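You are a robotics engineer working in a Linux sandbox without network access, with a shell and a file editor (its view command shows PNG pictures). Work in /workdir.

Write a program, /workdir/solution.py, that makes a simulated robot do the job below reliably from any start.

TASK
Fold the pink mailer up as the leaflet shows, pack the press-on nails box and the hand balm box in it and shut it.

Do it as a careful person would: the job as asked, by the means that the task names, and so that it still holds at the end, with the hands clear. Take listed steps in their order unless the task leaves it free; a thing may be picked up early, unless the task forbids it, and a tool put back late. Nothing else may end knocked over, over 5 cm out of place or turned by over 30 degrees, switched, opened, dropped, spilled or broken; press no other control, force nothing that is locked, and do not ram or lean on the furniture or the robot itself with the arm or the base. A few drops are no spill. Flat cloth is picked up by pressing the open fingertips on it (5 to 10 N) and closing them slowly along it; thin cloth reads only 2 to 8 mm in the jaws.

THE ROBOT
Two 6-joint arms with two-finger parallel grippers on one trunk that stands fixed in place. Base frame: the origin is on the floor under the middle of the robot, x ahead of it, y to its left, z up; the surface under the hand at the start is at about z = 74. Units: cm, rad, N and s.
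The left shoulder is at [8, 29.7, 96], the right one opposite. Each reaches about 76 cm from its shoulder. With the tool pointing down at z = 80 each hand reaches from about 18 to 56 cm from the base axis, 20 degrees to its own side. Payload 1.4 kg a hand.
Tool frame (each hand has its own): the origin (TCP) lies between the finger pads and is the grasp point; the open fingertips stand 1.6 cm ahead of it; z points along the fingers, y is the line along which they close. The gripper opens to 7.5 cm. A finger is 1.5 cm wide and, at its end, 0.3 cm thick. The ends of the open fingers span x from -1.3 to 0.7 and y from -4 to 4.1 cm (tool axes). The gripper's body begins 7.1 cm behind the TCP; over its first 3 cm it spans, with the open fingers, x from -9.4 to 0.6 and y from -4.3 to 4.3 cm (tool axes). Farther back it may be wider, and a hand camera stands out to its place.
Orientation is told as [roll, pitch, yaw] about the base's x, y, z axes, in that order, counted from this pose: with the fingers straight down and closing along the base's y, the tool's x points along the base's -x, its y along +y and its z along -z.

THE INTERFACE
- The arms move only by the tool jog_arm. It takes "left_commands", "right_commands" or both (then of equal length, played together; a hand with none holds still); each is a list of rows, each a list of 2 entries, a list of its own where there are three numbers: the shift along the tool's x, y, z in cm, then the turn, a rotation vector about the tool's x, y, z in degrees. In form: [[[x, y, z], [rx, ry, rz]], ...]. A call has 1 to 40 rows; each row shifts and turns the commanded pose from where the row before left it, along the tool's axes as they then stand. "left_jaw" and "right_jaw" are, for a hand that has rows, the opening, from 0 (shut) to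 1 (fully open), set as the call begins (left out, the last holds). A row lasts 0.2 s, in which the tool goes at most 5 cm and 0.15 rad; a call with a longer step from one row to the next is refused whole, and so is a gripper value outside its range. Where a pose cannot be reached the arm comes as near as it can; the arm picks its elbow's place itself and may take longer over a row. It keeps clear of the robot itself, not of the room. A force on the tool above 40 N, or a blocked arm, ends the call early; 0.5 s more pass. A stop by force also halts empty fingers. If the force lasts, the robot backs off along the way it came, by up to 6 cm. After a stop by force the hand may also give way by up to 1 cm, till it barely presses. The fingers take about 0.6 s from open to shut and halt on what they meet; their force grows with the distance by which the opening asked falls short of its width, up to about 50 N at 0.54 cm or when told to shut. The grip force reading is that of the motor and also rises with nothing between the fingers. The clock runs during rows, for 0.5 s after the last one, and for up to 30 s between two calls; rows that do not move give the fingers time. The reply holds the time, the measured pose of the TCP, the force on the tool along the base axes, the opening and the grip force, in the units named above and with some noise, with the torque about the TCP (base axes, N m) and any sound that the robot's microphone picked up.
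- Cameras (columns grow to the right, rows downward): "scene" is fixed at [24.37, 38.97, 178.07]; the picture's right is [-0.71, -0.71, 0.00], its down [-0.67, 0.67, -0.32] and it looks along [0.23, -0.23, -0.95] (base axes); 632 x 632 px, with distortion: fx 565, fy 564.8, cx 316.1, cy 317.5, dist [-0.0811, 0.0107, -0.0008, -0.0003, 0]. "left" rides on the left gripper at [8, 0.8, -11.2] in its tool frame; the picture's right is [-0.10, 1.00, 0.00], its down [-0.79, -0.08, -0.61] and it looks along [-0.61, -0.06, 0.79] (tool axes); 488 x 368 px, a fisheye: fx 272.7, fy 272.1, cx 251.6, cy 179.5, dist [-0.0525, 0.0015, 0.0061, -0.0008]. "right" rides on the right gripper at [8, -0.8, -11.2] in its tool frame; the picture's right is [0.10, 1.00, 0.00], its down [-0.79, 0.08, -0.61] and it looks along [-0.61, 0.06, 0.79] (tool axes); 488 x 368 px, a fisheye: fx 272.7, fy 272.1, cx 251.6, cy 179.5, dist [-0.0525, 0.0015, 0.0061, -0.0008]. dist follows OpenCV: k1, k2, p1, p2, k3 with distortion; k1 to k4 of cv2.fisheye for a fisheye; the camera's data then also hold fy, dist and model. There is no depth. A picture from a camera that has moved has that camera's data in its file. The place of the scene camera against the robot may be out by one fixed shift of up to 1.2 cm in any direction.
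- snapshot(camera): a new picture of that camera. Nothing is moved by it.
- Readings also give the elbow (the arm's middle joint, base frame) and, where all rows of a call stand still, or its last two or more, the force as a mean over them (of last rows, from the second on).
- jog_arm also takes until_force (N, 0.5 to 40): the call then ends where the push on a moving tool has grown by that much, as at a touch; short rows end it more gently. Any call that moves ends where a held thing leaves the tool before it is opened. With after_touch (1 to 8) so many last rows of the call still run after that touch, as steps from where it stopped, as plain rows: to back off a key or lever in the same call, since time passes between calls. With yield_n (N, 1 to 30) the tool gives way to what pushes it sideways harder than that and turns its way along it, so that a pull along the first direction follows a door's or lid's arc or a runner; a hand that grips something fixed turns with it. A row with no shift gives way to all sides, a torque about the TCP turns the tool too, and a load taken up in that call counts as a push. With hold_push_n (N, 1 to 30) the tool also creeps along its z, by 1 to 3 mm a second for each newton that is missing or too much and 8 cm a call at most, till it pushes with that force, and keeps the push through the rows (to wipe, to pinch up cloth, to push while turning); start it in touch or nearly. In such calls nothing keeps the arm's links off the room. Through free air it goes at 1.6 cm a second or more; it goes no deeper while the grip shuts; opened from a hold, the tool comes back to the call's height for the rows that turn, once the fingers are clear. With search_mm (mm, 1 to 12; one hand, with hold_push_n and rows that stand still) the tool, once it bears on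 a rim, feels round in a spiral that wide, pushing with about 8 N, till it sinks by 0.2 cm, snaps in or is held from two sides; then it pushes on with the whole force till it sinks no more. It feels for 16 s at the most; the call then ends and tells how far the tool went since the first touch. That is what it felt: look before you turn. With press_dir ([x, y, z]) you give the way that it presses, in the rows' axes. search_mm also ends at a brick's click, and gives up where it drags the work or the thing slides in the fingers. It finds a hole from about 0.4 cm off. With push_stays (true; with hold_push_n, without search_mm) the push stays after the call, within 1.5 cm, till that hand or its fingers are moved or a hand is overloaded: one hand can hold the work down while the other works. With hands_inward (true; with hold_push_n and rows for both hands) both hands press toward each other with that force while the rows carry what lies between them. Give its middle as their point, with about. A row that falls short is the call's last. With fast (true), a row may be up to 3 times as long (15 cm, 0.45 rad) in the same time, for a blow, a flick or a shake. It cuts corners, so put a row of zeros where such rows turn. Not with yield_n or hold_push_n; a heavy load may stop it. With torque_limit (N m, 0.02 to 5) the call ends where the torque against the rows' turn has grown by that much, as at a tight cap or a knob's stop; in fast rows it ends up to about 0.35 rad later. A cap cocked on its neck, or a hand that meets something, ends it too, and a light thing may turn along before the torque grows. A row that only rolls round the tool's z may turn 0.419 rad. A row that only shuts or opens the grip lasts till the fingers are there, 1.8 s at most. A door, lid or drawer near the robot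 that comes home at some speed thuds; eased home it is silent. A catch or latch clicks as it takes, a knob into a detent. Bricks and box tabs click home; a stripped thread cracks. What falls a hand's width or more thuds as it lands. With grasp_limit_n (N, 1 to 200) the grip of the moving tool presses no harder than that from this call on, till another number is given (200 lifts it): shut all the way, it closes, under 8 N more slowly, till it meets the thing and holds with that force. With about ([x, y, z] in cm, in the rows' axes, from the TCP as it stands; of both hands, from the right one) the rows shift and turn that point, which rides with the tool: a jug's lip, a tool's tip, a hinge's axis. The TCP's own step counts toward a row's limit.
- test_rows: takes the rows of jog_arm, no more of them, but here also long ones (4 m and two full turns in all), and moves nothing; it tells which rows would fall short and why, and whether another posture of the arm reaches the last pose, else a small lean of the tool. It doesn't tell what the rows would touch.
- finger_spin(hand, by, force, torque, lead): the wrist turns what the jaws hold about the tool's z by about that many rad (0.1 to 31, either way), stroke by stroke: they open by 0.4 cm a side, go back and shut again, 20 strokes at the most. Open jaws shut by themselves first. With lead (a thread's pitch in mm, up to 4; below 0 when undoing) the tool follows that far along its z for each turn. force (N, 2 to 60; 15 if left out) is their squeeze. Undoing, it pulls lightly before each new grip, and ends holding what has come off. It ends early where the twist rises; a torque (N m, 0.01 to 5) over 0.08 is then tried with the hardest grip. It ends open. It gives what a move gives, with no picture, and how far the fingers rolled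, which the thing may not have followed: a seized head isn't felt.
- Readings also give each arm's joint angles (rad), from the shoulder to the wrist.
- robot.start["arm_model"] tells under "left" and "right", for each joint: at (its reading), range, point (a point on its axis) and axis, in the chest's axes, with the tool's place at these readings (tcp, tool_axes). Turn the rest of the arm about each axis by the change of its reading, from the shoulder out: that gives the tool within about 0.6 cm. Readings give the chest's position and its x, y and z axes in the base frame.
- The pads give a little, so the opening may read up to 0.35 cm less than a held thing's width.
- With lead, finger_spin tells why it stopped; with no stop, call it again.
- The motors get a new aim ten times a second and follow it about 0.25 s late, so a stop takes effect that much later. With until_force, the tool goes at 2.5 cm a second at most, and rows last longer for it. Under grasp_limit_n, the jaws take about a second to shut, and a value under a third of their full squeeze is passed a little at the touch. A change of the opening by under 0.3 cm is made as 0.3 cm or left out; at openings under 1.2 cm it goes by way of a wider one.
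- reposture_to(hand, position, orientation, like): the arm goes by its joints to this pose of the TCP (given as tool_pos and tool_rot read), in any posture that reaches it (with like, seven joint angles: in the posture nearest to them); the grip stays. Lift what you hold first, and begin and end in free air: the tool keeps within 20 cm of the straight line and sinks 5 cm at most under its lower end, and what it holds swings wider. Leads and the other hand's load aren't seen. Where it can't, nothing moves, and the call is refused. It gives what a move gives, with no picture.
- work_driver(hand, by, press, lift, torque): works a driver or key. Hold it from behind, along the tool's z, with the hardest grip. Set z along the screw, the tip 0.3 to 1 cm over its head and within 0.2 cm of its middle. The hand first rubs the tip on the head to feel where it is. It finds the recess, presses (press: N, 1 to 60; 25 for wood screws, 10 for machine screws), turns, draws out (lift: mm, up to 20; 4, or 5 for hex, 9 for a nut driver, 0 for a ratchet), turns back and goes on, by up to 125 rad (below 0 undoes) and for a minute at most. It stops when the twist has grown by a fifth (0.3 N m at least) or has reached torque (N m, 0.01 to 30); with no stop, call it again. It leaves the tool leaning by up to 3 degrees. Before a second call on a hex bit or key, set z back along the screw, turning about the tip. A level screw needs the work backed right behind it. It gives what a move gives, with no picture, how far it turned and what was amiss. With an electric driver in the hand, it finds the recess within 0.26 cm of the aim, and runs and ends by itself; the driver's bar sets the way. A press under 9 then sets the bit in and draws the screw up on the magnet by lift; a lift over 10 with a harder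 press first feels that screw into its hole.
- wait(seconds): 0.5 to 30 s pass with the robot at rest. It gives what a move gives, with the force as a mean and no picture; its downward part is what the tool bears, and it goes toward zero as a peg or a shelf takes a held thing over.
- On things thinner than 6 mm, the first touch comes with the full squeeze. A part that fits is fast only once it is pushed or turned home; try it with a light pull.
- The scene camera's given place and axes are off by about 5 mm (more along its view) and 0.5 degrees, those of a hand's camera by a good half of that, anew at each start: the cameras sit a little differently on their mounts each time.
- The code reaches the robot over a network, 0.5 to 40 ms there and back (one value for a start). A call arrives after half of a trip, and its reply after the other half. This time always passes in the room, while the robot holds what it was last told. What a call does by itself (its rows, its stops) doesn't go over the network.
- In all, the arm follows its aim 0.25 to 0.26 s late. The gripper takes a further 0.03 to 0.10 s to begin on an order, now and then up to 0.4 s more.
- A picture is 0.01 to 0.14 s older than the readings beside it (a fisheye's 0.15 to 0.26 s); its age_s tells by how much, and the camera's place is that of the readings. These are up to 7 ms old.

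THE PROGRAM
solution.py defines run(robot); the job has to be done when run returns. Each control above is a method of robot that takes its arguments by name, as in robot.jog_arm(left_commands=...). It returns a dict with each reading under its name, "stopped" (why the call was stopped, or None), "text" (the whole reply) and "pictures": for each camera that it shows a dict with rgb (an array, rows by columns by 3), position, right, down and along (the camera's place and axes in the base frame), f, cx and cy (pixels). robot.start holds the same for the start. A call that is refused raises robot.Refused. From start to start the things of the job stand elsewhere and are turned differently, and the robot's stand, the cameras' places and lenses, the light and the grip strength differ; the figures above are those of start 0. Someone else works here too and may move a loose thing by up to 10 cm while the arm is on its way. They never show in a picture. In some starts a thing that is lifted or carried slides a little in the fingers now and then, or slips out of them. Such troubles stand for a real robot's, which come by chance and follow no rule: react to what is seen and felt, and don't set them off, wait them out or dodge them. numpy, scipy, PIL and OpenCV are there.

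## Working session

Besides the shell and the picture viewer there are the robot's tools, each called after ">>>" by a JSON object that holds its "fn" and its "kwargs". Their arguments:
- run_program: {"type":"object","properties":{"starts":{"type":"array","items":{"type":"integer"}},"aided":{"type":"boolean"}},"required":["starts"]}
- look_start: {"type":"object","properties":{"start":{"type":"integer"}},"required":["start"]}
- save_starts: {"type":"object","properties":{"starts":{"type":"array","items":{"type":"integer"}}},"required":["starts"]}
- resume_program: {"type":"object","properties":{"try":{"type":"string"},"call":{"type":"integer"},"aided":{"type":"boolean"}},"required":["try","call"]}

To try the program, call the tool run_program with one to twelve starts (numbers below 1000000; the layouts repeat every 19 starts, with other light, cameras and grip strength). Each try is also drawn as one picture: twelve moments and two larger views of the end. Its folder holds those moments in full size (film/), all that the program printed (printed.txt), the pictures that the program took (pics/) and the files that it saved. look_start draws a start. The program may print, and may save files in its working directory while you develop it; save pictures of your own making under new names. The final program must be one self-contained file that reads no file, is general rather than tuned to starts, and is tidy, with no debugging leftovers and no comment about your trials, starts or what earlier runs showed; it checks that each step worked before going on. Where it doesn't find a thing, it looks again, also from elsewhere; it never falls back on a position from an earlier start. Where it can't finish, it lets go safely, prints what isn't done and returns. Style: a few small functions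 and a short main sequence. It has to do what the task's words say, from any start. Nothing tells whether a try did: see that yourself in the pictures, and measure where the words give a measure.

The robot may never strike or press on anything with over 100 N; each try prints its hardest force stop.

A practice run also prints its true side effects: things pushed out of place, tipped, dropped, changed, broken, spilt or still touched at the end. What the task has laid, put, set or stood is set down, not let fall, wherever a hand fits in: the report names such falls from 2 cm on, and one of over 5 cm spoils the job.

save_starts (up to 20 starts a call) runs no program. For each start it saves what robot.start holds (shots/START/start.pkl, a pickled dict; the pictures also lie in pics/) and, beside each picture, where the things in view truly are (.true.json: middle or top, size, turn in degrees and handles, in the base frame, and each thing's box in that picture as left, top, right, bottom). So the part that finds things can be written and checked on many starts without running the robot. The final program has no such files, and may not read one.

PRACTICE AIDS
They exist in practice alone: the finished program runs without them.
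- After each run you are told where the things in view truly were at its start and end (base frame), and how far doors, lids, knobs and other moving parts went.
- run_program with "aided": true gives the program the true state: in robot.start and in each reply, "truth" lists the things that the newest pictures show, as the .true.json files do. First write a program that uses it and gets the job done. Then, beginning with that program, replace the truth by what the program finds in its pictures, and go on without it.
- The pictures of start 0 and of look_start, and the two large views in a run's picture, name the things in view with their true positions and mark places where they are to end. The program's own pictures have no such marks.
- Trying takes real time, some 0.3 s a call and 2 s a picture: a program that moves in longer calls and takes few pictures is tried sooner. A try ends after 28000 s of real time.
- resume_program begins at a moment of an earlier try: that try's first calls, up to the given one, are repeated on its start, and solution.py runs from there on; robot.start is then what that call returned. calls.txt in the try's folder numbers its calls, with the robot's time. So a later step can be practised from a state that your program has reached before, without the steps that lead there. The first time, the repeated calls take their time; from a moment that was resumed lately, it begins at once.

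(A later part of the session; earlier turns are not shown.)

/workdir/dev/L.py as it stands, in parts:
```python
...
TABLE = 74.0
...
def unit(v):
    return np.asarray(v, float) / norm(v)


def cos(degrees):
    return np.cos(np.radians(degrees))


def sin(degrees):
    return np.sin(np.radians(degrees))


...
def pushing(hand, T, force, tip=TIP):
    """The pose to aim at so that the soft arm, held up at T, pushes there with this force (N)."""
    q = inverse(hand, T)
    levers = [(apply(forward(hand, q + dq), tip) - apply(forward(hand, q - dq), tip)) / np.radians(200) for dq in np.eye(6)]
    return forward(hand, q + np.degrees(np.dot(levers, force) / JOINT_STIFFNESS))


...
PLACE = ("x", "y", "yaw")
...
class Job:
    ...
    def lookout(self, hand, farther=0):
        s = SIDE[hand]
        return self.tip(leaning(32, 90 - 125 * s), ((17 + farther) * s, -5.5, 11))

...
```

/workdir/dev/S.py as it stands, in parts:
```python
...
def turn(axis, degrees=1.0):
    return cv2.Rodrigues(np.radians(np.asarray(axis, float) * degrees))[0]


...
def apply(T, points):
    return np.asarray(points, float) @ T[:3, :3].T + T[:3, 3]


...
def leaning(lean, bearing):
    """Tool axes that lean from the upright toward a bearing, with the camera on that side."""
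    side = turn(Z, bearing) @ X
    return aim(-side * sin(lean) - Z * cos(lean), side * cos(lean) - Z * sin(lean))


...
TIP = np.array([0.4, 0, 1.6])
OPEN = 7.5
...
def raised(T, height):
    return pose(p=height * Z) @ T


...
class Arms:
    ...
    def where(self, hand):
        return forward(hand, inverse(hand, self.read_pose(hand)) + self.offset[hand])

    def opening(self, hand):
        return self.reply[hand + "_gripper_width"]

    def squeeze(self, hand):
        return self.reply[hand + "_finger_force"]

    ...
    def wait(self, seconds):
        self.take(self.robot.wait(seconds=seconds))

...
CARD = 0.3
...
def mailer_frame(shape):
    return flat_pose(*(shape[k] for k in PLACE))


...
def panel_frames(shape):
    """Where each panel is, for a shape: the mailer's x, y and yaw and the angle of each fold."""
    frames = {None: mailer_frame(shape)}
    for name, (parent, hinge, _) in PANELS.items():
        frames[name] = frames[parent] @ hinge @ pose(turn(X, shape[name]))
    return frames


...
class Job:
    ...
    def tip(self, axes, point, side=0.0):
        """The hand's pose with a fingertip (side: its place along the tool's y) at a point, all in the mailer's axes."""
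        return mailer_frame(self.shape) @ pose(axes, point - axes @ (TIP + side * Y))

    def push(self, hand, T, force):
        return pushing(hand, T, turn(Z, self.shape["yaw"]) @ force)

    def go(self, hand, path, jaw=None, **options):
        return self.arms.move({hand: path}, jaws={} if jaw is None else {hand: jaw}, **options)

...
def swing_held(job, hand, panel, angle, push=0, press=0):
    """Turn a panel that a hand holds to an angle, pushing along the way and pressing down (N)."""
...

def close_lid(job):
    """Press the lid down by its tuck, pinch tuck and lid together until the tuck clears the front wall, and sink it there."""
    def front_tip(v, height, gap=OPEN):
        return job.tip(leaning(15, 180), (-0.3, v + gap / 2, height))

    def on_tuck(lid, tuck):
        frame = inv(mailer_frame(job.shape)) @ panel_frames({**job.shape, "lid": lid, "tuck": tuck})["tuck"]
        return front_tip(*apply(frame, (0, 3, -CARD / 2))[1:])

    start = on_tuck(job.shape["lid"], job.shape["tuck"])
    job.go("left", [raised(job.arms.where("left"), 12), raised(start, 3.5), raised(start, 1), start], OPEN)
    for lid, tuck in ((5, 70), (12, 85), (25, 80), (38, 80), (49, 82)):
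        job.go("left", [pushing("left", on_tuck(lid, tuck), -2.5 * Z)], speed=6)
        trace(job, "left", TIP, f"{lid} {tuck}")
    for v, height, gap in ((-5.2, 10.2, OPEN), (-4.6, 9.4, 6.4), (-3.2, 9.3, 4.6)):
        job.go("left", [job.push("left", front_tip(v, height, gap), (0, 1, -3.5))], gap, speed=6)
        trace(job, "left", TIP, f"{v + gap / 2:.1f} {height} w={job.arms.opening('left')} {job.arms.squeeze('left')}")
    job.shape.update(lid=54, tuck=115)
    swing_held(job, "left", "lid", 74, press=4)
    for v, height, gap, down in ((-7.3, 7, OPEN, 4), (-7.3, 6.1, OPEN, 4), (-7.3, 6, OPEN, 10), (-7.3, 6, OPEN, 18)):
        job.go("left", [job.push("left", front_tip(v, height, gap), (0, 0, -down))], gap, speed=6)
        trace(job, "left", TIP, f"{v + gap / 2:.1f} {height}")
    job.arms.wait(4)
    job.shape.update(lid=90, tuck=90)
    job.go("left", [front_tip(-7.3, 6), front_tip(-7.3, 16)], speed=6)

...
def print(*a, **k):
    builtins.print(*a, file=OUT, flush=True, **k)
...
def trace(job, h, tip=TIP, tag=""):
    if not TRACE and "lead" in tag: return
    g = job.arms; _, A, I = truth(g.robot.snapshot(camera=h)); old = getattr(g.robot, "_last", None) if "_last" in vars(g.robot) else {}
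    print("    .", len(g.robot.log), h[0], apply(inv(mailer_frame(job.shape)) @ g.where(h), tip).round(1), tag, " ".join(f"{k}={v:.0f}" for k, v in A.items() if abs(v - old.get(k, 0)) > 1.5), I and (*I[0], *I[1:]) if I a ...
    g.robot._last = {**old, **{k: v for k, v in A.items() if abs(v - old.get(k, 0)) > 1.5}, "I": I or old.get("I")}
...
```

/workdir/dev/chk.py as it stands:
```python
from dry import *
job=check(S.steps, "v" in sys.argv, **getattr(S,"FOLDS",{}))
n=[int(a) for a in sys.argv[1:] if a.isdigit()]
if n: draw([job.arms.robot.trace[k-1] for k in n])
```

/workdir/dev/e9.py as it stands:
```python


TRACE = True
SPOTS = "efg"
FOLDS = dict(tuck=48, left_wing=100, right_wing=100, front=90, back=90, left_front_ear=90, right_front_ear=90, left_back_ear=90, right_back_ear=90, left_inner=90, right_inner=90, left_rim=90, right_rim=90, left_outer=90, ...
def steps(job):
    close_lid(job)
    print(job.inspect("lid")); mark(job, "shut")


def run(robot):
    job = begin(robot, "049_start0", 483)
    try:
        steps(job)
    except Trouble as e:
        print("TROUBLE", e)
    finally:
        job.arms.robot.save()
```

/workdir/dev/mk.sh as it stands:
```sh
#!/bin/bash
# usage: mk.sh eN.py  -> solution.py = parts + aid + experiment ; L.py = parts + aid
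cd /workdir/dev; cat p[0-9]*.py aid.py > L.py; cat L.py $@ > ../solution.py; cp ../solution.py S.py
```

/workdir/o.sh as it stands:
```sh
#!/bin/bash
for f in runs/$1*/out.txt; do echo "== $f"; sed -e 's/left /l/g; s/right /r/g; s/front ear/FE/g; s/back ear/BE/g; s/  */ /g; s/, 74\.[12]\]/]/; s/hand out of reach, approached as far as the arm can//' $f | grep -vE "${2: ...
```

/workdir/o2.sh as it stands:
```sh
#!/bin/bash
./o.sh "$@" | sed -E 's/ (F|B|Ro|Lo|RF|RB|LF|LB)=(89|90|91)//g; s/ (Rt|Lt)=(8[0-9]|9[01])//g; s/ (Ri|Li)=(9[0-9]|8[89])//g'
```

>>> {"fn": "resume_program", "kwargs": {"try": "049_start0", "call": 483, "aided": true}}

```text
start 0: the program ran to its end; ended at 573 s after 34 calls; force stops 0; side effects: none; picture: runs/051_start0/film.png
truly, at the start (base frame, cm): pink mailer middle [34.7, 26.0, 74.1], turned -59.0 degrees; press-on nails box middle [57.0, -14.2, 75.6], turned 16.0 degrees; pink mailer inside top [35.0, 26.2, 74.3], turned -59.0 degrees; hand balm box middle [54.5, -5.2, 75.6], turned 16.0 degrees; guest towel middle [28.6, -39.0, 76.1], its own corners [[24.2, -34.2, 74.3], [30.2, -40.5, 74.6], [36.5, -49.0, 74.6], [33.8, -28.4, 74.5]], 35% lying open; pink mailer front wall middle [27.3, 21.7, 74.1], turned to 0.0 degrees (shut 90.0, open 0.0); pink mailer back wall middle [42.1, 30.4, 74.1], turned to -0.0 degrees (shut 90.0, open 0.0); pink mailer right outer wall middle [40.9, 15.5, 74.1], turned to -0.0 degrees (shut 90.0, open 0.0); pink mailer right front ear middle [33.3, 11.8, 74.1], turned to -0.0 degrees (shut 90.0, open 0.0); pink mailer right back ear middle [47.8, 20.4, 74.1], turned to 0.0 degrees (shut 90.0, open 0.0); pink mailer left outer wall middle [28.4, 36.6, 74.1], turned to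 -0.0 degrees (shut 90.0, open 0.0); pink mailer right wall top middle [42.6, 12.7, 74.1], turned to 0.0 degrees (shut 90.0, open 0.0); pink mailer left front ear middle [21.6, 31.6, 74.1], turned to -0.0 degrees (shut 90.0, open 0.0); pink mailer left back ear middle [36.1, 40.2, 74.1], turned to 0.0 degrees (shut 90.0, open 0.0); pink mailer left wall top middle [26.8, 39.3, 74.1], turned to 0.0 degrees (shut 90.0, open 0.0); pink mailer right inner wall middle [44.2, 10.0, 74.1], turned to 0.0 degrees (shut 90.0, open 0.0)
truly, at the end (base frame, cm): pink mailer middle [36.1, 15.2, 74.1], turned -91.0 degrees; press-on nails box middle [35.8, 15.3, 75.1], turned 89.0 degrees; hand balm box middle [36.1, 15.8, 76.8], turned 89.0 degrees; pink mailer right wall top middle [36.0, 6.2, 80.0], turned to 81.7 degrees (shut 90.0, open 0.0); pink mailer right lid wing middle [35.8, 7.3, 81.5], turned to 99.5 degrees (shut 90.0, open 0.0); pink mailer left wall top middle [36.3, 24.2, 80.0], turned to 82.1 degrees (shut 90.0, open 0.0); pink mailer left lid wing middle [36.0, 23.0, 81.5], turned to 99.9 degrees (shut 90.0, open 0.0); pink mailer right outer wall middle [36.0, 5.8, 77.1], turned to 89.6 degrees (shut 90.0, open 0.0); pink mailer left outer wall middle [36.3, 24.5, 77.1], turned to 89.6 degrees (shut 90.0, open 0.0); pink mailer right inner wall middle [36.0, 6.5, 77.2], turned to 97.5 degrees (shut 90.0, open 0.0); pink mailer left inner wall middle [36.3, 23.8, 77.2], turned to 97.1 degrees (shut 90.0, open 0.0); pink mailer tuck flap middle [30.2, 15.3, 85.8], turned to 46.7 degrees (shut 90.0, open 0.0); pink mailer lid middle [37.2, 15.2, 83.1], turned to 53.3 degrees (shut 90.0, open 0.0); pink mailer front wall middle [30.5, 15.3, 77.0], turned to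 90.9 degrees (shut 90.0, open 0.0); pink mailer back wall middle [41.7, 15.1, 77.1], turned to 91.2 degrees (shut 90.0, open 0.0); order board middle [55.8, -9.8, 74.4], turned 16.0 degrees
truly, parts that move: pink mailer front wall turns from 90 (shut) to 0 (open) degrees: 0 at the start, 0 to 91.3 on the way, 90.9 at the end; pink mailer back wall turns from 90 (shut) to 0 (open) degrees: -0 at the start, -0 to 91.3 on the way, 91.2 at the end; pink mailer right outer wall turns from 90 (shut) to 0 (open) degrees: -0 at the start, -0 to 89.6 on the way, 89.6 at the end; pink mailer right front ear turns from 90 (shut) to 0 (open) degrees: -0 at the start, -0 to -0 on the way, -0 at the end; pink mailer right back ear turns from 90 (shut) to 0 (open) degrees: 0 at the start, 0 to 0 on the way, 0 at the end; pink mailer left outer wall turns from 90 (shut) to 0 (open) degrees: -0 at the start, -0 to 89.6 on the way, 89.6 at the end; pink mailer right wall top turns from 90 (shut) to 0 (open) degrees: 0 at the start, 0 to 81.7 on the way, 81.7 at the end; pink mailer left front ear turns from 90 (shut) to 0 (open) degrees: -0 at the start, -0 to 89.5 on the way, 89.5 at the end
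```

```bash
cd /workdir && ./o2.sh 051
```

```text
== runs/051_start0/out.txt
 . 486 l [-0.3 5.5 18. ] 5 70 T=66 lid=6 Lw=100 Rw=100 (34.8, 15.3, 74.1, -91.0, 0)
 . 488 l [-0.3 4. 16.9] 12 85 T=78 lid=12 
 . 490 l [-0.3 2.1 15.7] 25 80 lid=23 
 . 492 l [-0.3 -0.3 13.6] 38 80 lid=35 
 . 494 l [-0.3 -1.7 11.6] 49 82 lid=45 
 . 496 l [-0.4 -2.1 10.1] -1.5 10.2 w=7.5 0.1 T=81 lid=51 
 . 498 l [-0.4 -2.1 9.5] -1.4 9.4 w=6.42 0.5 T=84 lid=55 (35.1, 15.3, 74.1, -91.0, 0)
 . 500 l [-0.4 -1.3 9.5] -0.9 9.3 w=4.68 3.6 T=101 lid=58 (35.7, 15.2, 74.1, -91.0, 0)
## 502 t=558.5 lid 74 ([35.9, 15.2], -91.0, 0) lid=80 Lw=100 Rw=100 T=65
 . 504 l [-0.4 -3.6 7. ] -3.5 7 T=56 lid=82 (36.1, 15.2, 74.1, -91.0, 0)
 . 506 l [-0.5 -3.6 6.5] -3.5 6.1 T=48 lid=86 
 . 508 l [-0.5 -3.7 6.3] -3.5 6 T=42 
 . 510 l [-0.5 -3.7 6.2] -3.5 6 T=37 
0.7876106194690266
@@ 517 t=572.9 shut | est 35.4 15.0 -90.9 T=90 | true ([36.1, 15.2], -91.0, 0) lid=53 Lw=100 Rw=100 T=47
```

```bash
cd /workdir/dev && python3 - <<'E'
s=open('p9_shut.py').read()
a=s.index('def close_lid')
s=s[:a]+'''def close_lid(job):
    """Press the lid down by its tuck, pinch tuck and lid together until the tuck clears the front wall, and sink it there."""
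    def front_tip(v, height, gap=OPEN, pitch=0):
        return job.tip(turn(X, pitch) @ leaning(15, 180), (0, v, height), gap / 2 * np.sign(-leaning(15, 180)[1, 1]))

    def on_tuck(lid, tuck, *hand):
        frame = inv(mailer_frame(job.shape)) @ panel_frames({**job.shape, "lid": lid, "tuck": tuck})["tuck"]
        return front_tip(*apply(frame, (0, np.interp(tuck, (80, 110), (3.2, 3.9)), -CARD / 2))[1:], *hand)

    start = on_tuck(job.shape["lid"], job.shape["tuck"])
    job.go("left", [raised(job.arms.where("left"), 12), raised(start, 3.5), raised(start, 1), start], OPEN)
    for lid, tuck, gap, pitch, back in ((5, 70, OPEN, 0, 0), (12, 85, OPEN, 0, 0), (25, 85, OPEN, 0, 1), (38, 85, OPEN, 0, 1.5), (38, 85, 5.2, 0, 1.5), (39, 100, 4.7, 6, 1.5), (40, 120, 4, 12, 1.5)):
        job.go("left", [job.push("left", on_tuck(lid, tuck, gap, pitch), (0, back, -3))], gap, speed=6)
        trace(job, "left", TIP - gap / 2 * Y, f"{lid} {tuck} w={job.arms.opening('left')} {job.arms.squeeze('left')}")
    job.arms.wait(3)
    job.shape.update(lid=44, tuck=115)
    for a in (58, 66, 74):
        swing_held(job, "left", "lid", a, press=2)
    for v, height, gap, down in ((-8.3, 7.2, OPEN, 4), (-8.3, 6.1, OPEN, 4), (-8.3, 6, OPEN, 10), (-8.3, 6, OPEN, 18)):
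        job.go("left", [job.push("left", front_tip(v, height, gap), (0, 0, -down))], gap, speed=6)
        trace(job, "left", TIP, f"{v + gap / 2:.1f} {height}")
    job.arms.wait(4)
    job.shape.update(lid=90, tuck=90)
    job.go("left", [front_tip(-8.3, 6), front_tip(-8.3, 16)], speed=6)
'''
open('p9_shut.py','w').write(s)
E
./mk.sh e9.py && python3 chk.py | sed 's/L>tuck[^ ]*//g; s/L>lid[^ ]*//g'; python3 -c "
import robot_dev
from S import *
print(leaning(15,180))"
```

```text
#16 steps:1>close_lid:12(1)  
#82 steps:1>close_lid:23(1) hands=2.0e
time 36
[[-0.97  0.    0.26]
 [ 0.    1.   -0.  ]
 [-0.26  0.   -0.97]]
```

```bash
cd /workdir/dev && sed -i 's|gap / 2 \* np.sign(-leaning(15, 180)\[1, 1\])|-gap / 2|; s|^    start = on_tuck(job.shape\["lid"\]|    job.go("right", [job.lookout("right", 6)])\n&|' p9_shut.py && ./mk.sh e9.py && python3 chk.py | sed 's/L>tuck[^ ]*//g; s/L>lid[^ ]*//g'
```

```text
#18 steps:1>close_lid:13(1)  
time 37
```

>>> {"fn": "resume_program", "kwargs": {"try": "049_start0", "call": 483, "aided": true}}

```text
start 0: the program ran to its end; ended at 584 s after 38 calls; force stops 0; side effects: none; picture: runs/052_start0/film.png
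truly, at the start (base frame, cm): pink mailer middle [34.7, 26.0, 74.1], turned -59.0 degrees; press-on nails box middle [57.0, -14.2, 75.6], turned 16.0 degrees; pink mailer inside top [35.0, 26.2, 74.3], turned -59.0 degrees; hand balm box middle [54.5, -5.2, 75.6], turned 16.0 degrees; guest towel middle [28.6, -39.0, 76.1], its own corners [[24.2, -34.2, 74.3], [30.2, -40.5, 74.6], [36.5, -49.0, 74.6], [33.8, -28.4, 74.5]], 35% lying open; pink mailer front wall middle [27.3, 21.7, 74.1], turned to 0.0 degrees (shut 90.0, open 0.0); pink mailer back wall middle [42.1, 30.4, 74.1], turned to -0.0 degrees (shut 90.0, open 0.0); pink mailer right outer wall middle [40.9, 15.5, 74.1], turned to -0.0 degrees (shut 90.0, open 0.0); pink mailer right front ear middle [33.3, 11.8, 74.1], turned to -0.0 degrees (shut 90.0, open 0.0); pink mailer right back ear middle [47.8, 20.4, 74.1], turned to 0.0 degrees (shut 90.0, open 0.0); pink mailer left outer wall middle [28.4, 36.6, 74.1], turned to -0.0 degrees (shut 90.0, open 0.0); pink mailer right wall top middle [42.6, 12.7, 74.1], turned to 0.0 degrees (shut 90.0, open 0.0); pink mailer left front ear middle [21.6, 31.6, 74.1], turned to -0.0 degrees (shut 90.0, open 0.0); pink mailer left back ear middle [36.1, 40.2, 74.1], turned to 0.0 degrees (shut 90.0, open 0.0); pink mailer left wall top middle [26.8, 39.3, 74.1], turned to 0.0 degrees (shut 90.0, open 0.0); pink mailer right inner wall middle [44.2, 10.0, 74.1], turned to 0.0 degrees (shut 90.0, open 0.0)
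truly, at the end (base frame, cm): pink mailer middle [36.9, 15.2, 74.1], turned -91.0 degrees; press-on nails box middle [36.7, 15.4, 75.1], turned 90.0 degrees; hand balm box middle [37.0, 15.8, 76.8], turned 89.0 degrees; pink mailer left lid wing middle [36.7, 23.0, 81.5], turned to 99.9 degrees (shut 90.0, open 0.0); pink mailer left wall top middle [37.0, 24.2, 80.0], turned to 82.1 degrees (shut 90.0, open 0.0); pink mailer right wall top middle [36.8, 6.2, 80.0], turned to 81.7 degrees (shut 90.0, open 0.0); pink mailer right lid wing middle [36.5, 7.4, 81.5], turned to 99.5 degrees (shut 90.0, open 0.0); pink mailer left outer wall middle [37.0, 24.6, 77.1], turned to 89.6 degrees (shut 90.0, open 0.0); pink mailer right outer wall middle [36.7, 5.9, 77.1], turned to 89.6 degrees (shut 90.0, open 0.0); pink mailer left inner wall middle [37.0, 23.8, 77.2], turned to 97.1 degrees (shut 90.0, open 0.0); pink mailer right inner wall middle [36.8, 6.6, 77.2], turned to 97.5 degrees (shut 90.0, open 0.0); pink mailer tuck flap middle [30.9, 15.3, 85.9], turned to 43.1 degrees (shut 90.0, open 0.0); pink mailer lid middle [37.9, 15.2, 83.1], turned to 53.5 degrees (shut 90.0, open 0.0); pink mailer front wall middle [31.3, 15.3, 77.0], turned to 90.9 degrees (shut 90.0, open 0.0); pink mailer back wall middle [42.5, 15.1, 77.1], turned to 91.2 degrees (shut 90.0, open 0.0); order board middle [55.8, -9.8, 74.4], turned 16.0 degrees
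truly, parts that move: pink mailer front wall turns from 90 (shut) to 0 (open) degrees: 0 at the start, 0 to 91.3 on the way, 90.9 at the end; pink mailer back wall turns from 90 (shut) to 0 (open) degrees: -0 at the start, -0 to 91.3 on the way, 91.2 at the end; pink mailer right outer wall turns from 90 (shut) to 0 (open) degrees: -0 at the start, -0 to 89.6 on the way, 89.6 at the end; pink mailer right front ear turns from 90 (shut) to 0 (open) degrees: -0 at the start, -0 to -0 on the way, -0 at the end; pink mailer right back ear turns from 90 (shut) to 0 (open) degrees: 0 at the start, 0 to 0 on the way, 0 at the end; pink mailer left outer wall turns from 90 (shut) to 0 (open) degrees: -0 at the start, -0 to 89.6 on the way, 89.6 at the end; pink mailer right wall top turns from 90 (shut) to 0 (open) degrees: 0 at the start, 0 to 81.7 on the way, 81.7 at the end; pink mailer left front ear turns from 90 (shut) to 0 (open) degrees: -0 at the start, -0 to 89.5 on the way, 89.5 at the end
```

```bash
cd /workdir && ./o2.sh 052
```

```text
== runs/052_start0/out.txt
 . 487 l [-0. 1.5 17.9] 5 70 w=7.5 0.0 T=68 lid=7 Lw=100 Rw=100 (34.8, 15.3, 74.1, -91.0, 0)
 . 489 l [-0. -0. 16.8] 12 85 w=7.5 0.0 T=77 lid=13 
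 . 491 l [-0. -1.7 15.4] 25 85 w=7.5 0.1 T=83 lid=23 
 . 493 l [-0. -3.6 13.4] 38 85 w=7.5 0.0 lid=36 
 . 495 l [ 0. -3.3 13.2] 38 85 w=5.2 0.1 T=80 (35.6, 15.3, 74.1, -91.0, 0)
 . 497 l [ 0. -3.6 12.2] 39 100 w=4.72 0.3 lid=42 (35.8, 15.3, 74.1, -91.0, 0)
 . 499 l [ 0.1 -2.9 11.3] 40 120 w=4.02 0.7 T=82 lid=48 (36.9, 15.2, 74.1, -91.0, 0)
## 502 t=563.0 lid 58 ([36.9, 15.2], -91.0, 0) lid=60 Lw=100 Rw=100 T=70
## 504 t=565.9 lid 66 ([36.9, 15.2], -91.0, 0) lid=66 Lw=100 Rw=100 T=65
## 506 t=568.7 lid 74 ([36.9, 15.2], -91.0, 0) lid=75 Lw=100 Rw=100 T=59
 . 508 l [ 0.2 -4.6 7.1] -4.6 7.2 T=54 lid=83 (37.0, 15.2, 74.1, -91.0, 0)
 . 510 l [ 0.2 -4.6 6.5] -4.6 6.1 T=44 lid=86 
 . 512 l [ 0.2 -4.7 6.3] -4.6 6 T=38 
 . 514 l [ 0.2 -4.8 6.3] -4.6 6 T=34 
0.7765237020316027
@@ 521 t=583.7 shut | est 36.1 15.0 -90.9 T=90 | true ([36.9, 15.2], -91.0, 0) lid=54 Lw=100 Rw=100 T=43
```

```bash
cd /workdir/dev && python3 - <<'E'
s=open('p9_shut.py').read()
a=s.index('def close_lid')
s=s[:a]+'''def close_lid(job):
    """Press the lid down by its tuck, pinch tuck and lid together until the tuck clears the front wall, and sink it there."""
    def touches(lid, tuck):
        frames = panel_frames({**job.shape, "lid": lid, "tuck": tuck, **dict.fromkeys(PLACE, 0)})
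        return [apply(frames[panel], (0, out, -CARD / 2)) - TABLE * Z for panel, out in (("tuck", 3.5), ("lid", 6.4))]

    def hand_at(point, pitch, side):
        return job.tip(turn(X, pitch) @ leaning(15, 180), point, side)

    def pinch(lid, tuck):
        front, rear = touches(lid, tuck)
        pitch = np.degrees(np.arcsin(unit(rear - front)[2]))
        job.go("left", [pushing("left", hand_at((front + rear) / 2, pitch, 0), -3 * Z)], norm(rear - front), speed=6)
        trace(job, "left", TIP, f"{lid} {tuck} {(front + rear) / 2} w={job.arms.opening('left')} {job.arms.squeeze('left')}")

    job.go("right", [job.lookout("right", 6)])
    start = hand_at(touches(job.shape["lid"], job.shape["tuck"])[0], 0, -OPEN / 2)
    job.go("left", [raised(job.arms.where("left"), 12), raised(start, 3.5), raised(start, 1), start], OPEN)
    job.go("left", [pushing("left", hand_at(touches(lid, tuck)[0], -lid / 4, -OPEN / 2), -3 * Z) for lid, tuck in ((5, 68), (12, 80), (27, 80), (44, 80))], speed=6)
    trace(job, "left", TIP - OPEN / 2 * Y)
    for lid, tuck in ((44, 80), (43, 95), (42, 110), (41, 125), (52, 125), (62, 125), (72, 125)):
        pinch(lid, tuck)
    for lid, pitch, down in ((74, 25, 3), (84, 10, 4), (92, 0, 5), (92, 0, 10), (92, 0, 18)):
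        job.go("left", [pushing("left", hand_at(touches(lid, 90)[1], pitch, OPEN / 2), -down * Z, TIP + OPEN / 2 * Y)], OPEN, speed=6)
        trace(job, "left", TIP + OPEN / 2 * Y, f"{lid}")
    job.arms.wait(4)
    job.shape.update(lid=90, tuck=90)
    job.go("left", [job.arms.where("left"), raised(job.arms.where("left"), 10)], speed=6)
'''
open('p9_shut.py','w').write(s)
E
./mk.sh e9.py && python3 chk.py | sed 's/L>tuck[^ ]*//g; s/L>lid[^ ]*//g'
```

```text
#26 steps:1>close_lid:18(1) 
#27 close_lid:21>pinch:3(1)   
#38 steps:1>close_lid:23(1) L>right wing:fing=0.3g1 plate=1.7g
time 28
```

>>> {"fn": "resume_program", "kwargs": {"try": "049_start0", "call": 483, "aided": true}}

```text
start 0: the program ran to its end; ended at 577 s after 35 calls; force stops 0; side effects: none; picture: runs/053_start0/film.png
truly, at the start (base frame, cm): pink mailer middle [34.7, 26.0, 74.1], turned -59.0 degrees; press-on nails box middle [57.0, -14.2, 75.6], turned 16.0 degrees; pink mailer inside top [35.0, 26.2, 74.3], turned -59.0 degrees; hand balm box middle [54.5, -5.2, 75.6], turned 16.0 degrees; guest towel middle [28.6, -39.0, 76.1], its own corners [[24.2, -34.2, 74.3], [30.2, -40.5, 74.6], [36.5, -49.0, 74.6], [33.8, -28.4, 74.5]], 35% lying open; pink mailer front wall middle [27.3, 21.7, 74.1], turned to 0.0 degrees (shut 90.0, open 0.0); pink mailer back wall middle [42.1, 30.4, 74.1], turned to -0.0 degrees (shut 90.0, open 0.0); pink mailer right outer wall middle [40.9, 15.5, 74.1], turned to -0.0 degrees (shut 90.0, open 0.0); pink mailer right front ear middle [33.3, 11.8, 74.1], turned to -0.0 degrees (shut 90.0, open 0.0); pink mailer right back ear middle [47.8, 20.4, 74.1], turned to 0.0 degrees (shut 90.0, open 0.0); pink mailer left outer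 wall middle [28.4, 36.6, 74.1], turned to -0.0 degrees (shut 90.0, open 0.0); pink mailer right wall top middle [42.6, 12.7, 74.1], turned to 0.0 degrees (shut 90.0, open 0.0); pink mailer left front ear middle [21.6, 31.6, 74.1], turned to -0.0 degrees (shut 90.0, open 0.0); pink mailer left back ear middle [36.1, 40.2, 74.1], turned to 0.0 degrees (shut 90.0, open 0.0); pink mailer left wall top middle [26.8, 39.3, 74.1], turned to 0.0 degrees (shut 90.0, open 0.0); pink mailer right inner wall middle [44.2, 10.0, 74.1], turned to 0.0 degrees (shut 90.0, open 0.0)
truly, at the end (base frame, cm): pink mailer middle [38.5, 15.0, 74.1], turned -91.0 degrees; press-on nails box middle [39.9, 15.1, 75.1], turned 90.0 degrees; hand balm box middle [40.3, 15.5, 76.8], turned 90.0 degrees; pink mailer right wall top middle [38.4, 5.9, 80.0], turned to 81.7 degrees (shut 90.0, open 0.0); pink mailer right lid wing middle [38.4, 7.1, 81.6], turned to 99.5 degrees (shut 90.0, open 0.0); pink mailer left wall top middle [38.6, 24.0, 80.0], turned to 82.1 degrees (shut 90.0, open 0.0); pink mailer left lid wing middle [38.6, 22.8, 81.6], turned to 99.9 degrees (shut 90.0, open 0.0); pink mailer right outer wall middle [38.4, 5.6, 77.1], turned to 89.6 degrees (shut 90.0, open 0.0); pink mailer left outer wall middle [38.6, 24.3, 77.1], turned to 89.6 degrees (shut 90.0, open 0.0); pink mailer right inner wall middle [38.4, 6.3, 77.2], turned to 97.5 degrees (shut 90.0, open 0.0); pink mailer left inner wall middle [38.6, 23.6, 77.2], turned to 97.1 degrees (shut 90.0, open 0.0); pink mailer tuck flap middle [33.0, 15.0, 85.7], turned to 54.5 degrees (shut 90.0, open 0.0); pink mailer front wall middle [32.9, 15.0, 77.0], turned to 90.9 degrees (shut 90.0, open 0.0); pink mailer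 lid middle [39.8, 14.9, 83.2], turned to 53.6 degrees (shut 90.0, open 0.0); pink mailer back wall middle [44.2, 14.9, 77.1], turned to 89.7 degrees (shut 90.0, open 0.0); order board middle [55.8, -9.8, 74.4], turned 16.0 degrees
truly, parts that move: pink mailer front wall turns from 90 (shut) to 0 (open) degrees: 0 at the start, 0 to 91.3 on the way, 90.9 at the end; pink mailer back wall turns from 90 (shut) to 0 (open) degrees: -0 at the start, -0 to 91.3 on the way, 89.7 at the end; pink mailer right outer wall turns from 90 (shut) to 0 (open) degrees: -0 at the start, -0 to 89.6 on the way, 89.6 at the end; pink mailer right front ear turns from 90 (shut) to 0 (open) degrees: -0 at the start, -0 to -0 on the way, -0 at the end; pink mailer right back ear turns from 90 (shut) to 0 (open) degrees: 0 at the start, 0 to 0 on the way, 0 at the end; pink mailer left outer wall turns from 90 (shut) to 0 (open) degrees: -0 at the start, -0 to 89.6 on the way, 89.6 at the end; pink mailer right wall top turns from 90 (shut) to 0 (open) degrees: 0 at the start, 0 to 81.7 on the way, 81.7 at the end; pink mailer left front ear turns from 90 (shut) to 0 (open) degrees: -0 at the start, -0 to 89.5 on the way, 89.5 at the end
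```

```bash
cd /workdir && ./o2.sh 053
```

```text
== runs/053_start0/out.txt
 . 487 l [-0.1 -5.4 12. ] T=79 lid=41 Lw=100 Rw=100 (34.8, 15.3, 74.1, -91.0, 0)
 . 489 l [-0.1 -1.8 11.3] 44 80 [ 0. -1.83 11.35] w=6.42 1.0 T=82 lid=43 
 . 491 l [-0.1 -2.1 11.3] 43 95 [ 0. -1.46 11.12] w=5.74 0.6 lid=46 
 . 493 l [-0.1 -2.3 11.2] 42 110 [ 0. -1. 10.97] w=4.96 0.9 T=80 lid=49 
 . 495 l [-0.1 -1.9 11.1] 41 125 [ 0. -0.5 10.9] w=4.16 0.5 T=78 lid=52 (35.7, 15.3, 74.1, -91.0, 0)
 . 497 l [-0.1 -2.7 9.5] 52 125 [ 0. -1.33 9.63] w=4.16 0.2 T=74 lid=63 
 . 499 l [-0.2 -3.3 8. ] 62 125 [ 0. -1.86 8.36] w=4.16 0.2 T=70 lid=73 (35.8, 15.3, 74.1, -91.0, 0)
 . 501 l [-0.3 -3.5 6.5] 72 125 [ 0. -2.16 7.02] w=4.16 0.1 T=68 lid=81 (36.0, 15.4, 74.1, -91.0, 0)
 . 503 l [-0.2 -0.7 8.1] 74 T=59 lid=74 (36.0, 15.3, 74.1, -91.0, 0)
 . 505 l [0.1 1.1 8.6] 84 T=53 (37.1, 14.9, 74.6, -90.0, 5)
 . 507 l [0.1 2.9 8.7] 92 lid=87 (37.5, 14.9, 76.1, -90.0, 21)
 . 509 l [0.1 2.7 8.5] 92 (37.5, 14.9, 76.1, -90.0, 20)
 . 511 l [0. 2.3 8. ] 92 (37.5, 14.9, 76.0, -90.0, 20)
0.7511111111111111
@@ 518 t=576.4 shut | est 37.8 14.7 -90.7 T=90 | true ([38.5, 15.0], -91.0, 0) lid=54 Lw=100 Rw=100 T=54
```

```bash
cd /workdir/dev && cat > roof.py <<'E'
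"""planar quasi-static model of closing: tray slide s, lid th, tuck T; hand = two tips"""
import numpy as np
R=np.radians
def sim(P, way, soft=False, n=500, T0=48, qmax=97, th0=-1., lq=14., stop=125, hold=0):
    N=len(P['mu']); o=np.ones(N); s=0*o; th=R(th0)*o; T=R(T0)*o
    rest=[th.copy(), T-R(7)]; qm=[R(lq)*o, R(qmax)*o]; fh=[0*o,-P['ff']*P['Mt']]; ft=[0*o,0*o]; fs=0*o; last=[None,None]; out=[]
    hv=hz=fv=0*o; off=np.zeros(N,bool); entry=np.full(N,np.nan)
    way=np.array(way,float)
    for A,B in zip(way[:-1],way[1:]):
        for k in range(n+60):
            v,z,g,p,Fb,Fd=A+(B-A)*min(1,(k+1)/n)
            v=v+P['dv']+hv; z=z+P['dz']+hz; e=np.array([np.cos(R(p)),np.sin(R(p))])
            tips=[(v-g/2*e[0],z-g/2*e[1]),(v+g/2*e[0],z+g/2*e[1])]
            H0=(5.65+s,5.96); H1=(H0[0]-11*np.sin(th),H0[1]+11*np.cos(th)); Qs=0*o; Qth=0*o; QT=0*o; Fz=0*o; rho=[]
            for i,((pv,pz),H,a,L) in enumerate(zip(tips,(H1,H0),(th+T,th),(5.1,11))):
                d=(-np.sin(a),np.cos(a)); nn=(np.cos(a),np.sin(a))
                r=(pv-H[0])*d[0]+(pz-H[1])*d[1]; pen=.15+.3*np.maximum(nn[0],0)*(i==0)-((pv-H[0])*nn[0]+(pz-H[1])*nn[1]); rho.append(r)
                if i==0: off|=(r>L)&(pen>0)
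                Fn=np.where((pen>0)&(r<L+.3)&(r>0),60*np.minimum(pen,.4),0)
                if last[i] is not None: ft[i]=np.clip(ft[i]+40*(r-last[i]),-P['mu']*Fn,P['mu']*Fn)
                last[i]=r; F=(-Fn*nn[0]+ft[i]*d[0],-Fn*nn[1]+ft[i]*d[1])
                Qs+=F[0]; Fz-=F[1]; Qth+=(pv-H0[0])*F[1]-(pz-H0[1])*F[0]
                if i==0: QT+=(pv-H1[0])*F[1]-(pz-H1[1])*F[0]
            M=[]
            for i,(q,My) in enumerate(((th,P['Ml']),(T,P['Mt']))):
                qm[i]=np.maximum(qm[i],q); Y=.45*qm[i]+R(5.5); rest[i]=np.clip(rest[i],q-Y,q+Y); M.append(My*(1-P['ff'])*(q-rest[i])/Y+fh[i])
            ds=(Qs-fs)/400; dth=(Qth-M[0])/30000; dT=(QT-M[1]-300*np.maximum(T-R(stop),0))/5000
            s=s+ds; th=th+dth; T=T+dT; cap=P['mt']*(P['W']+hold+np.maximum(Fz,0)); fs=np.clip(fs+60*ds,-cap,cap)
            for i,(dq,My) in enumerate(((dth,P['Ml']),(dT,P['Mt']))): fh[i]=np.clip(fh[i]+300*dq,-P['ff']*My,P['ff']*My)
            if soft:
                hv=hv+(Fb-Qs-P['kv']*hv)/300; hz=hz+(Fz-Fd-4*hz)/300
            endv=H1[0]-5.1*np.sin(th+T)-s; endz=H1[1]+5.1*np.cos(th+T); entry=np.where(np.isnan(entry)&(endz<5.9),endv,entry)
        out.append((np.degrees(th),np.degrees(T),s,rho[0],rho[1]))
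    return np.array(out), off, entry
RUNS={
50:[(5.2,18.1,7.5,0,6,66,0),(3.8,16.9,7.5,0,12,78,0),(1.9,15.8,7.5,0,21,78,0),(-.8,13.5,7.5,0,35,78,0),(-2.4,11.2,7.5,0,45,78,0),(-2.3,9.9,7.5,0,48,84,0),(-.8,9.8,5.25,0,52,104,.9),(-1.3,9,5.25,0,61,96,1)],
51:[(5.5,18,7.5,0,6,66,0),(4,16.9,7.5,0,12,78,0),(2.1,15.7,7.5,0,23,78,0),(-.3,13.6,7.5,0,35,78,0),(-1.7,11.6,7.5,0,45,78,0),(-2.1,10.1,7.5,0,51,81,0),(-2.1,9.5,6.42,0,55,84,.3),(-1.3,9.5,4.68,0,58,101,.9)],
52:[(5.25,17.9,7.5,0,7,68,0),(3.75,16.8,7.5,0,13,77,0),(2.05,15.4,7.5,0,23,83,0),(.15,13.4,7.5,0,36,83,0),(-.7,13.2,5.2,0,36,80,.8),(-1.26,12.45,4.72,6,42,80,1),(-.94,11.72,4.02,12,48,82,2.1)],
53:[(5.0,17.9,7.5,-1,6,66,0),(3.4,16.6,7.5,-3,12,77,0),(1,14.9,7.5,-7,25,78,0),(-1.72,11.28,7.5,-11,41,79,0),(-1.8,11.3,6.42,-12,43,82,0),(-2.1,11.3,5.74,-8,46,82,0),(-2.3,11.2,4.96,-4.5,49,80,0),(-1.9,11.1,4.16,-2,52,78,.9)]}
def cost(P,show=False):
    c=0
    for k,rows in RUNS.items():
        a=np.array(rows,float); way=np.c_[np.vstack([[a[0,0]+1.5,19.6,7.5,0],a[:,:4]]),np.zeros((len(a)+1,2))]
        o,_,_=sim(P,way,n=400); e=(o[:,:3]-a[:,4:,None])/np.array([2,3,.4])[:,None]; c=c+np.log1p(e**2).sum((0,1))
        if show: print(k); print(np.c_[o[:,:,0],a[:,4:]].round(1))
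    return c
if __name__=="__main__":
    np.set_printoptions(suppress=True,linewidth=150); rng=np.random.default_rng(0)
    keys=['mu','mt','W','Ml','ff','dv','dz']; mean=np.array([.4,.45,1.3,15,.17,0,0]); sd=np.array([.15,.12,.5,3,.05,.3,.25]); C=np.diag(sd**2); m0=mean.copy()
    for it in range(7):
        X=rng.multivariate_normal(mean,C,500); X[:,:5]=abs(X[:,:5]); P=dict(zip(keys,X.T),Mt=14*np.ones(500)); c=cost(P)+(((X-m0)/sd)**2).sum(1)/2; b=np.argsort(c)[:40]; mean=X[b].mean(0); C=np.cov(X[b].T)*1.3; print(c[b[0]].round(1),dict(zip(keys,mean.round(2).tolist())),np.sqrt(np.diag(C)).round(2))
    cost(dict(zip(keys,mean[:,None]),Mt=np.array([14.])),True)
E
time python3 roof.py
```

```text
33.6 {'mu': 0.49, 'mt': 0.38, 'W': 1.12, 'Ml': 13.72, 'ff': 0.18, 'dv': -0.04, 'dz': -0.08} [0.09 0.1  0.43 2.08 0.05 0.22 0.13]
30.2 {'mu': 0.52, 'mt': 0.31, 'W': 1.21, 'Ml': 13.28, 'ff': 0.18, 'dv': -0.07, 'dz': -0.04} [0.05 0.08 0.4  1.14 0.05 0.14 0.06]
29.4 {'mu': 0.53, 'mt': 0.29, 'W': 1.25, 'Ml': 13.21, 'ff': 0.18, 'dv': -0.15, 'dz': -0.04} [0.04 0.04 0.27 0.92 0.03 0.07 0.04]
28.7 {'mu': 0.52, 'mt': 0.3, 'W': 1.2, 'Ml': 13.38, 'ff': 0.17, 'dv': -0.17, 'dz': -0.03} [0.03 0.03 0.18 0.66 0.02 0.05 0.03]
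28.5 {'mu': 0.53, 'mt': 0.33, 'W': 1.24, 'Ml': 13.65, 'ff': 0.17, 'dv': -0.18, 'dz': -0.04} [0.02 0.02 0.11 0.62 0.01 0.05 0.02]
28.4 {'mu': 0.53, 'mt': 0.34, 'W': 1.22, 'Ml': 13.92, 'ff': 0.16, 'dv': -0.2, 'dz': -0.05} [0.01 0.01 0.09 0.36 0.01 0.03 0.01]
28.2 {'mu': 0.52, 'mt': 0.33, 'W': 1.24, 'Ml': 14.11, 'ff': 0.16, 'dv': -0.2, 'dz': -0.05} [0.01 0.01 0.08 0.18 0.01 0.01 0.01]
50
[[  5.4  68.9  -0.    3.5  11.7   6.   66.    0. ]
 [ 11.7  78.   -0.    3.6  10.3  12.   78.    0. ]
 [ 21.3  77.6  -0.    3.7   9.2  21.   78.    0. ]
 [ 34.3  78.   -0.    4.5   7.8  35.   78.    0. ]
 [ 44.9  78.    0.    5.    6.9  45.   78.    0. ]
 [ 50.5  82.    0.1   4.7   6.   48.   84.    0. ]
 [ 51.3 107.    0.6   3.4   6.   52.  104.    0.9]
 [ 60.6 102.3   0.6   2.6   6.   61.   96.    1. ]]
51
[[  5.3  69.4   0.    3.3  11.6   6.   66.    0. ]
 [ 12.2  77.1   0.    3.3  10.2  12.   78.    0. ]
 [ 22.6  77.5  -0.    3.3   8.9  23.   78.    0. ]
 [ 35.4  77.6   0.    3.8   7.6  35.   78.    0. ]
 [ 45.5  77.6   0.    4.1   6.6  45.   78.    0. ]
 [ 52.5  78.9   0.1   4.1   5.9  51.   81.    0. ]
 [ 57.2  80.5   0.5   3.4   6.3  55.   84.    0.3]
 [ 58.7  99.4   0.9   2.4   6.7  58.  101.    0.9]]
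52
[[ 5.5 71.4 -0.   3.4 11.5  7.  68.   0. ]
 [12.6 78.1 -0.   3.4 10.2 13.  77.   0. ]
 [22.4 82.2  0.   3.5  8.7 23.  83.   0. ]
 [35.2 83.7  0.   3.5  7.2 36.  83.   0. ]
 [36.3 84.1  0.4  3.5  8.4 36.  80.   0.8]
 [41.7 85.3  0.7  3.5  8.6 42.  80.   1. ]
 [46.2 91.4  1.4  3.2  8.7 48.  82.   2.1]]
53
[[ 5.6 71.1 -0.   3.7 11.5  6.  66.   0. ]
 [13.2 77.2 -0.   3.7  9.8 12.  77.   0. ]
 [24.2 77.  -0.   4.1  8.1 25.  78.   0. ]
 [41.5 79.8 -0.   4.6  6.  41.  79.   0. ]
 [44.6 79.5 -0.1  3.5  6.4 43.  82.   0. ]
 [46.7 79.7 -0.1  3.3  7.  46.  82.   0. ]
 [49.2 81.4 -0.1  2.9  7.5 49.  80.   0. ]
 [51.2 86.2  0.4  2.4  7.9 52.  78.   0.9]]
real	0m17.877s
user	0m17.935s
sys	0m0.032s
```

```bash
cd /workdir/dev && python3 - <<'E'
s=open('roof.py').read()
s=s.replace("hv=hz=fv=0*o;","tilt=0*o; big=0*o; hv=hz=fv=0*o;")
s=s.replace("            M=[]\n","            M=[]; Mo=Qth-5.96*Qs-5.65*Fz; tilt=tilt+np.maximum(abs(Mo)-5.8*(Fz+P['W']),0)*np.isnan(entry)/n\n")
s=s.replace("if i==0: off|=(r>L)&(pen>0)","if i==0: big=np.maximum(big,r*(pen>0)*np.isnan(entry))")
s=s.replace("return np.array(out), off, entry","return np.array(out), (big,tilt), entry")
open('roof.py','w').write(s)
E
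cat > roof2.py <<'E'
from roof import *
import sys
np.set_printoptions(suppress=True,linewidth=150,precision=2)
qmax=float(sys.argv[1]); T0=.63*qmax-13+(qmax>100)*4; PM=float(sys.argv[2])
rng=np.random.default_rng(1)
def draw(K):
    U=lambda a,b: a+(b-a)*(rng.permutation(K)+.5)/K
    return dict(mu=U(.38,.6),mt=U(.24,.45),W=U(.9,1.5),Ml=U(12,17.5),Mt=U(11.5,16.5),ff=U(.13,.2),dv=U(-.6,.4),dz=U(-.35,.35),kv=U(.9,1.8))
def run(X,P):
    K=len(P['mu']); Pk={k:np.tile(v,len(X)) for k,v in P.items()}
    W=X.reshape(len(X),-1,4).copy(); W[:,:,2]=np.minimum(W[:,:,2],7.5); W[:,:2,2]=7.5; W[:,:,3]=np.clip(W[:,:,3],-PM/2,PM); W[:,0,3]=0
    W=np.concatenate([np.broadcast_to([6.6,19.6-(qmax-97)/30,7.5,0],(len(X),1,4)),W],1); W=np.concatenate([W,np.broadcast_to([0,3.],(*W.shape[:2],2))],2); W[:,0,5]=0
    o,(big,tilt),entry=sim(Pk,np.repeat(W,K,0).transpose(1,2,0),soft=True,n=500,T0=T0,qmax=qmax,stop=120)
    return W,o,big.reshape(-1,K),tilt.reshape(-1,K),np.nan_to_num(entry,nan=-7).reshape(-1,K)
mean=np.array([(4,16.6,7.5,0),(-1,12.3,7.5,0),(0,10,7.2,0),(1,9.2,5.5,0),(1,8.4,5,5),(.5,7.4,5,10)]).ravel(); sd=np.tile([.6,.35,.4,5],6)
for it in range(24):
    X=mean+sd*rng.standard_normal((90,len(mean))); W,o,big,tilt,entry=run(X,draw(24))
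    c=(np.log1p(np.exp(4*(-4.9-entry)))/2+4*np.maximum(big-4.6,0)**2+tilt/4).mean(1)+(np.diff(W[:,1:,:4]/[2,2,1.5,15],axis=1)**2).sum((1,2))*.004
    b=np.argsort(c)[:16]; Xb=W[b,1:,:4].reshape(16,-1); sd=.75*sd+.25*np.sqrt(((Xb-mean)**2).mean(0)); mean=Xb.mean(0)
W,o,big,tilt,entry=run(mean[None],draw(500))
print(qmax,PM,'entry pct',np.percentile(entry,[0,2,10,50,90]),'rho max',np.percentile(big,[50,90,98,100]),'tilt',tilt.max(),'ok',((entry>-5.3)&(big<5.1)).mean())
print(np.c_[W[0,1:,:4],o.mean(2),o.std(2)[:,:3]].round(1))
E
(python3 roof2.py 97 25 > r1.txt; python3 roof2.py 97 0 > r2.txt) & (python3 roof2.py 120 25 > r3.txt; python3 roof2.py 120 0 > r4.txt); wait; cat r[1-4].txt
```

```text
97.0 25.0 entry pct [-7.   -3.86 -3.77 -3.58 -3.36] rho max [4.13 4.45 4.6  5.75] tilt 1.499710452427927 ok 0.994
[[  1.8  15.5   7.5   0.   17.7  84.1  -0.    4.    9.2   1.2   1.6   0. ]
 [  0.7  13.5   7.5 -10.6  27.9  85.1  -0.    4.    6.8   1.6   2.    0. ]
 [  0.3  10.4   6.2 -11.9  39.1  99.7   0.1   3.9   5.6   2.6   4.4   0.1]
 [  0.8   9.1   4.5  -4.2  42.9 123.5   0.1   3.7   5.6   3.1   2.4   0.1]
 [  1.    7.4   4.1   6.8  54.6 127.2   0.1   3.7   5.7   3.2   2.2   0.1]
 [  1.4   6.2   4.9  22.8  70.1 120.6   0.7   3.8   5.6   2.9   2.5   0.4]]
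97.0 0.0 entry pct [-4.49 -3.92 -3.84 -3.63 -3.44] rho max [4.16 4.51 4.68 5.94] tilt 2.1834606647926997 ok 0.994
[[  1.8  15.7   7.5   0.   17.1  82.3  -0.    4.    9.4   1.1   1.6   0. ]
 [  0.6  14.3   7.5   0.   28.3  83.8  -0.    4.    8.    1.7   2.    0. ]
 [  0.2  11.1   5.4   0.   39.7 101.9   0.2   4.1   6.8   2.8   4.4   0.2]
 [  0.7   9.7   3.6   0.   44.8 122.4   0.2   3.1   6.7   4.1   3.4   0.2]
 [  0.2   7.2   2.9   0.   58.  126.5   0.2   2.7   6.8   4.6   2.    0.2]
 [ -0.8   6.4   4.7   0.   79.  103.    0.3   0.9   6.3   3.8   6.3   0.3]]
120.0 25.0 entry pct [-3.86 -3.81 -3.77 -3.7  -3.62] rho max [4.17 4.48 4.69 5.18] tilt 0.4372471913762721 ok 0.996
[[  3.2  16.6   7.5   0.   10.5  85.6  -0.    3.8  10.    0.9   1.5   0. ]
 [  3.1  15.4   7.5 -11.9  12.6  90.1  -0.    3.8   8.    1.4   1.8   0. ]
 [  1.2  11.2   2.8 -10.7  23.3 129.2  -0.    3.4   7.2   2.1   1.4   0. ]
 [  1.2   8.5   5.   -2.8  44.2 122.4   0.1   3.9   5.3   2.3   0.7   0. ]
 [  1.3   8.1   5.    6.2  53.1 121.9   0.3   3.9   5.3   2.2   0.7   0.2]
 [  1.2   6.4   5.   24.1  70.4 122.    0.8   3.9   5.4   2.1   0.7   0.4]]
120.0 0.0 entry pct [-7.   -7.   -5.04 -4.74 -4.52] rho max [4.34 4.86 5.19 6.21] tilt 7.461429494149315 ok 0.918
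[[  3.   16.6   7.5   0.   10.7  84.8  -0.    3.8  10.1   1.    1.5   0. ]
 [  3.1  14.    7.5   0.   17.5 107.8  -0.    4.    7.6   2.3   2.1   0. ]
 [  4.7  11.2   3.5   0.   20.4 127.1   0.7   4.1   7.2   4.2   2.4   0.4]
 [  1.2   8.6   5.    0.   42.9 121.3   0.7   4.2   5.5   5.    2.9   0.4]
 [  2.5   7.9   5.4   0.   48.  121.7   0.8   4.2   4.8   5.3   3.2   0.5]
 [ -1.8   6.4   6.1   0.   68.  105.4   0.7   2.3   4.8   7.4   4.7   0.6]]
```

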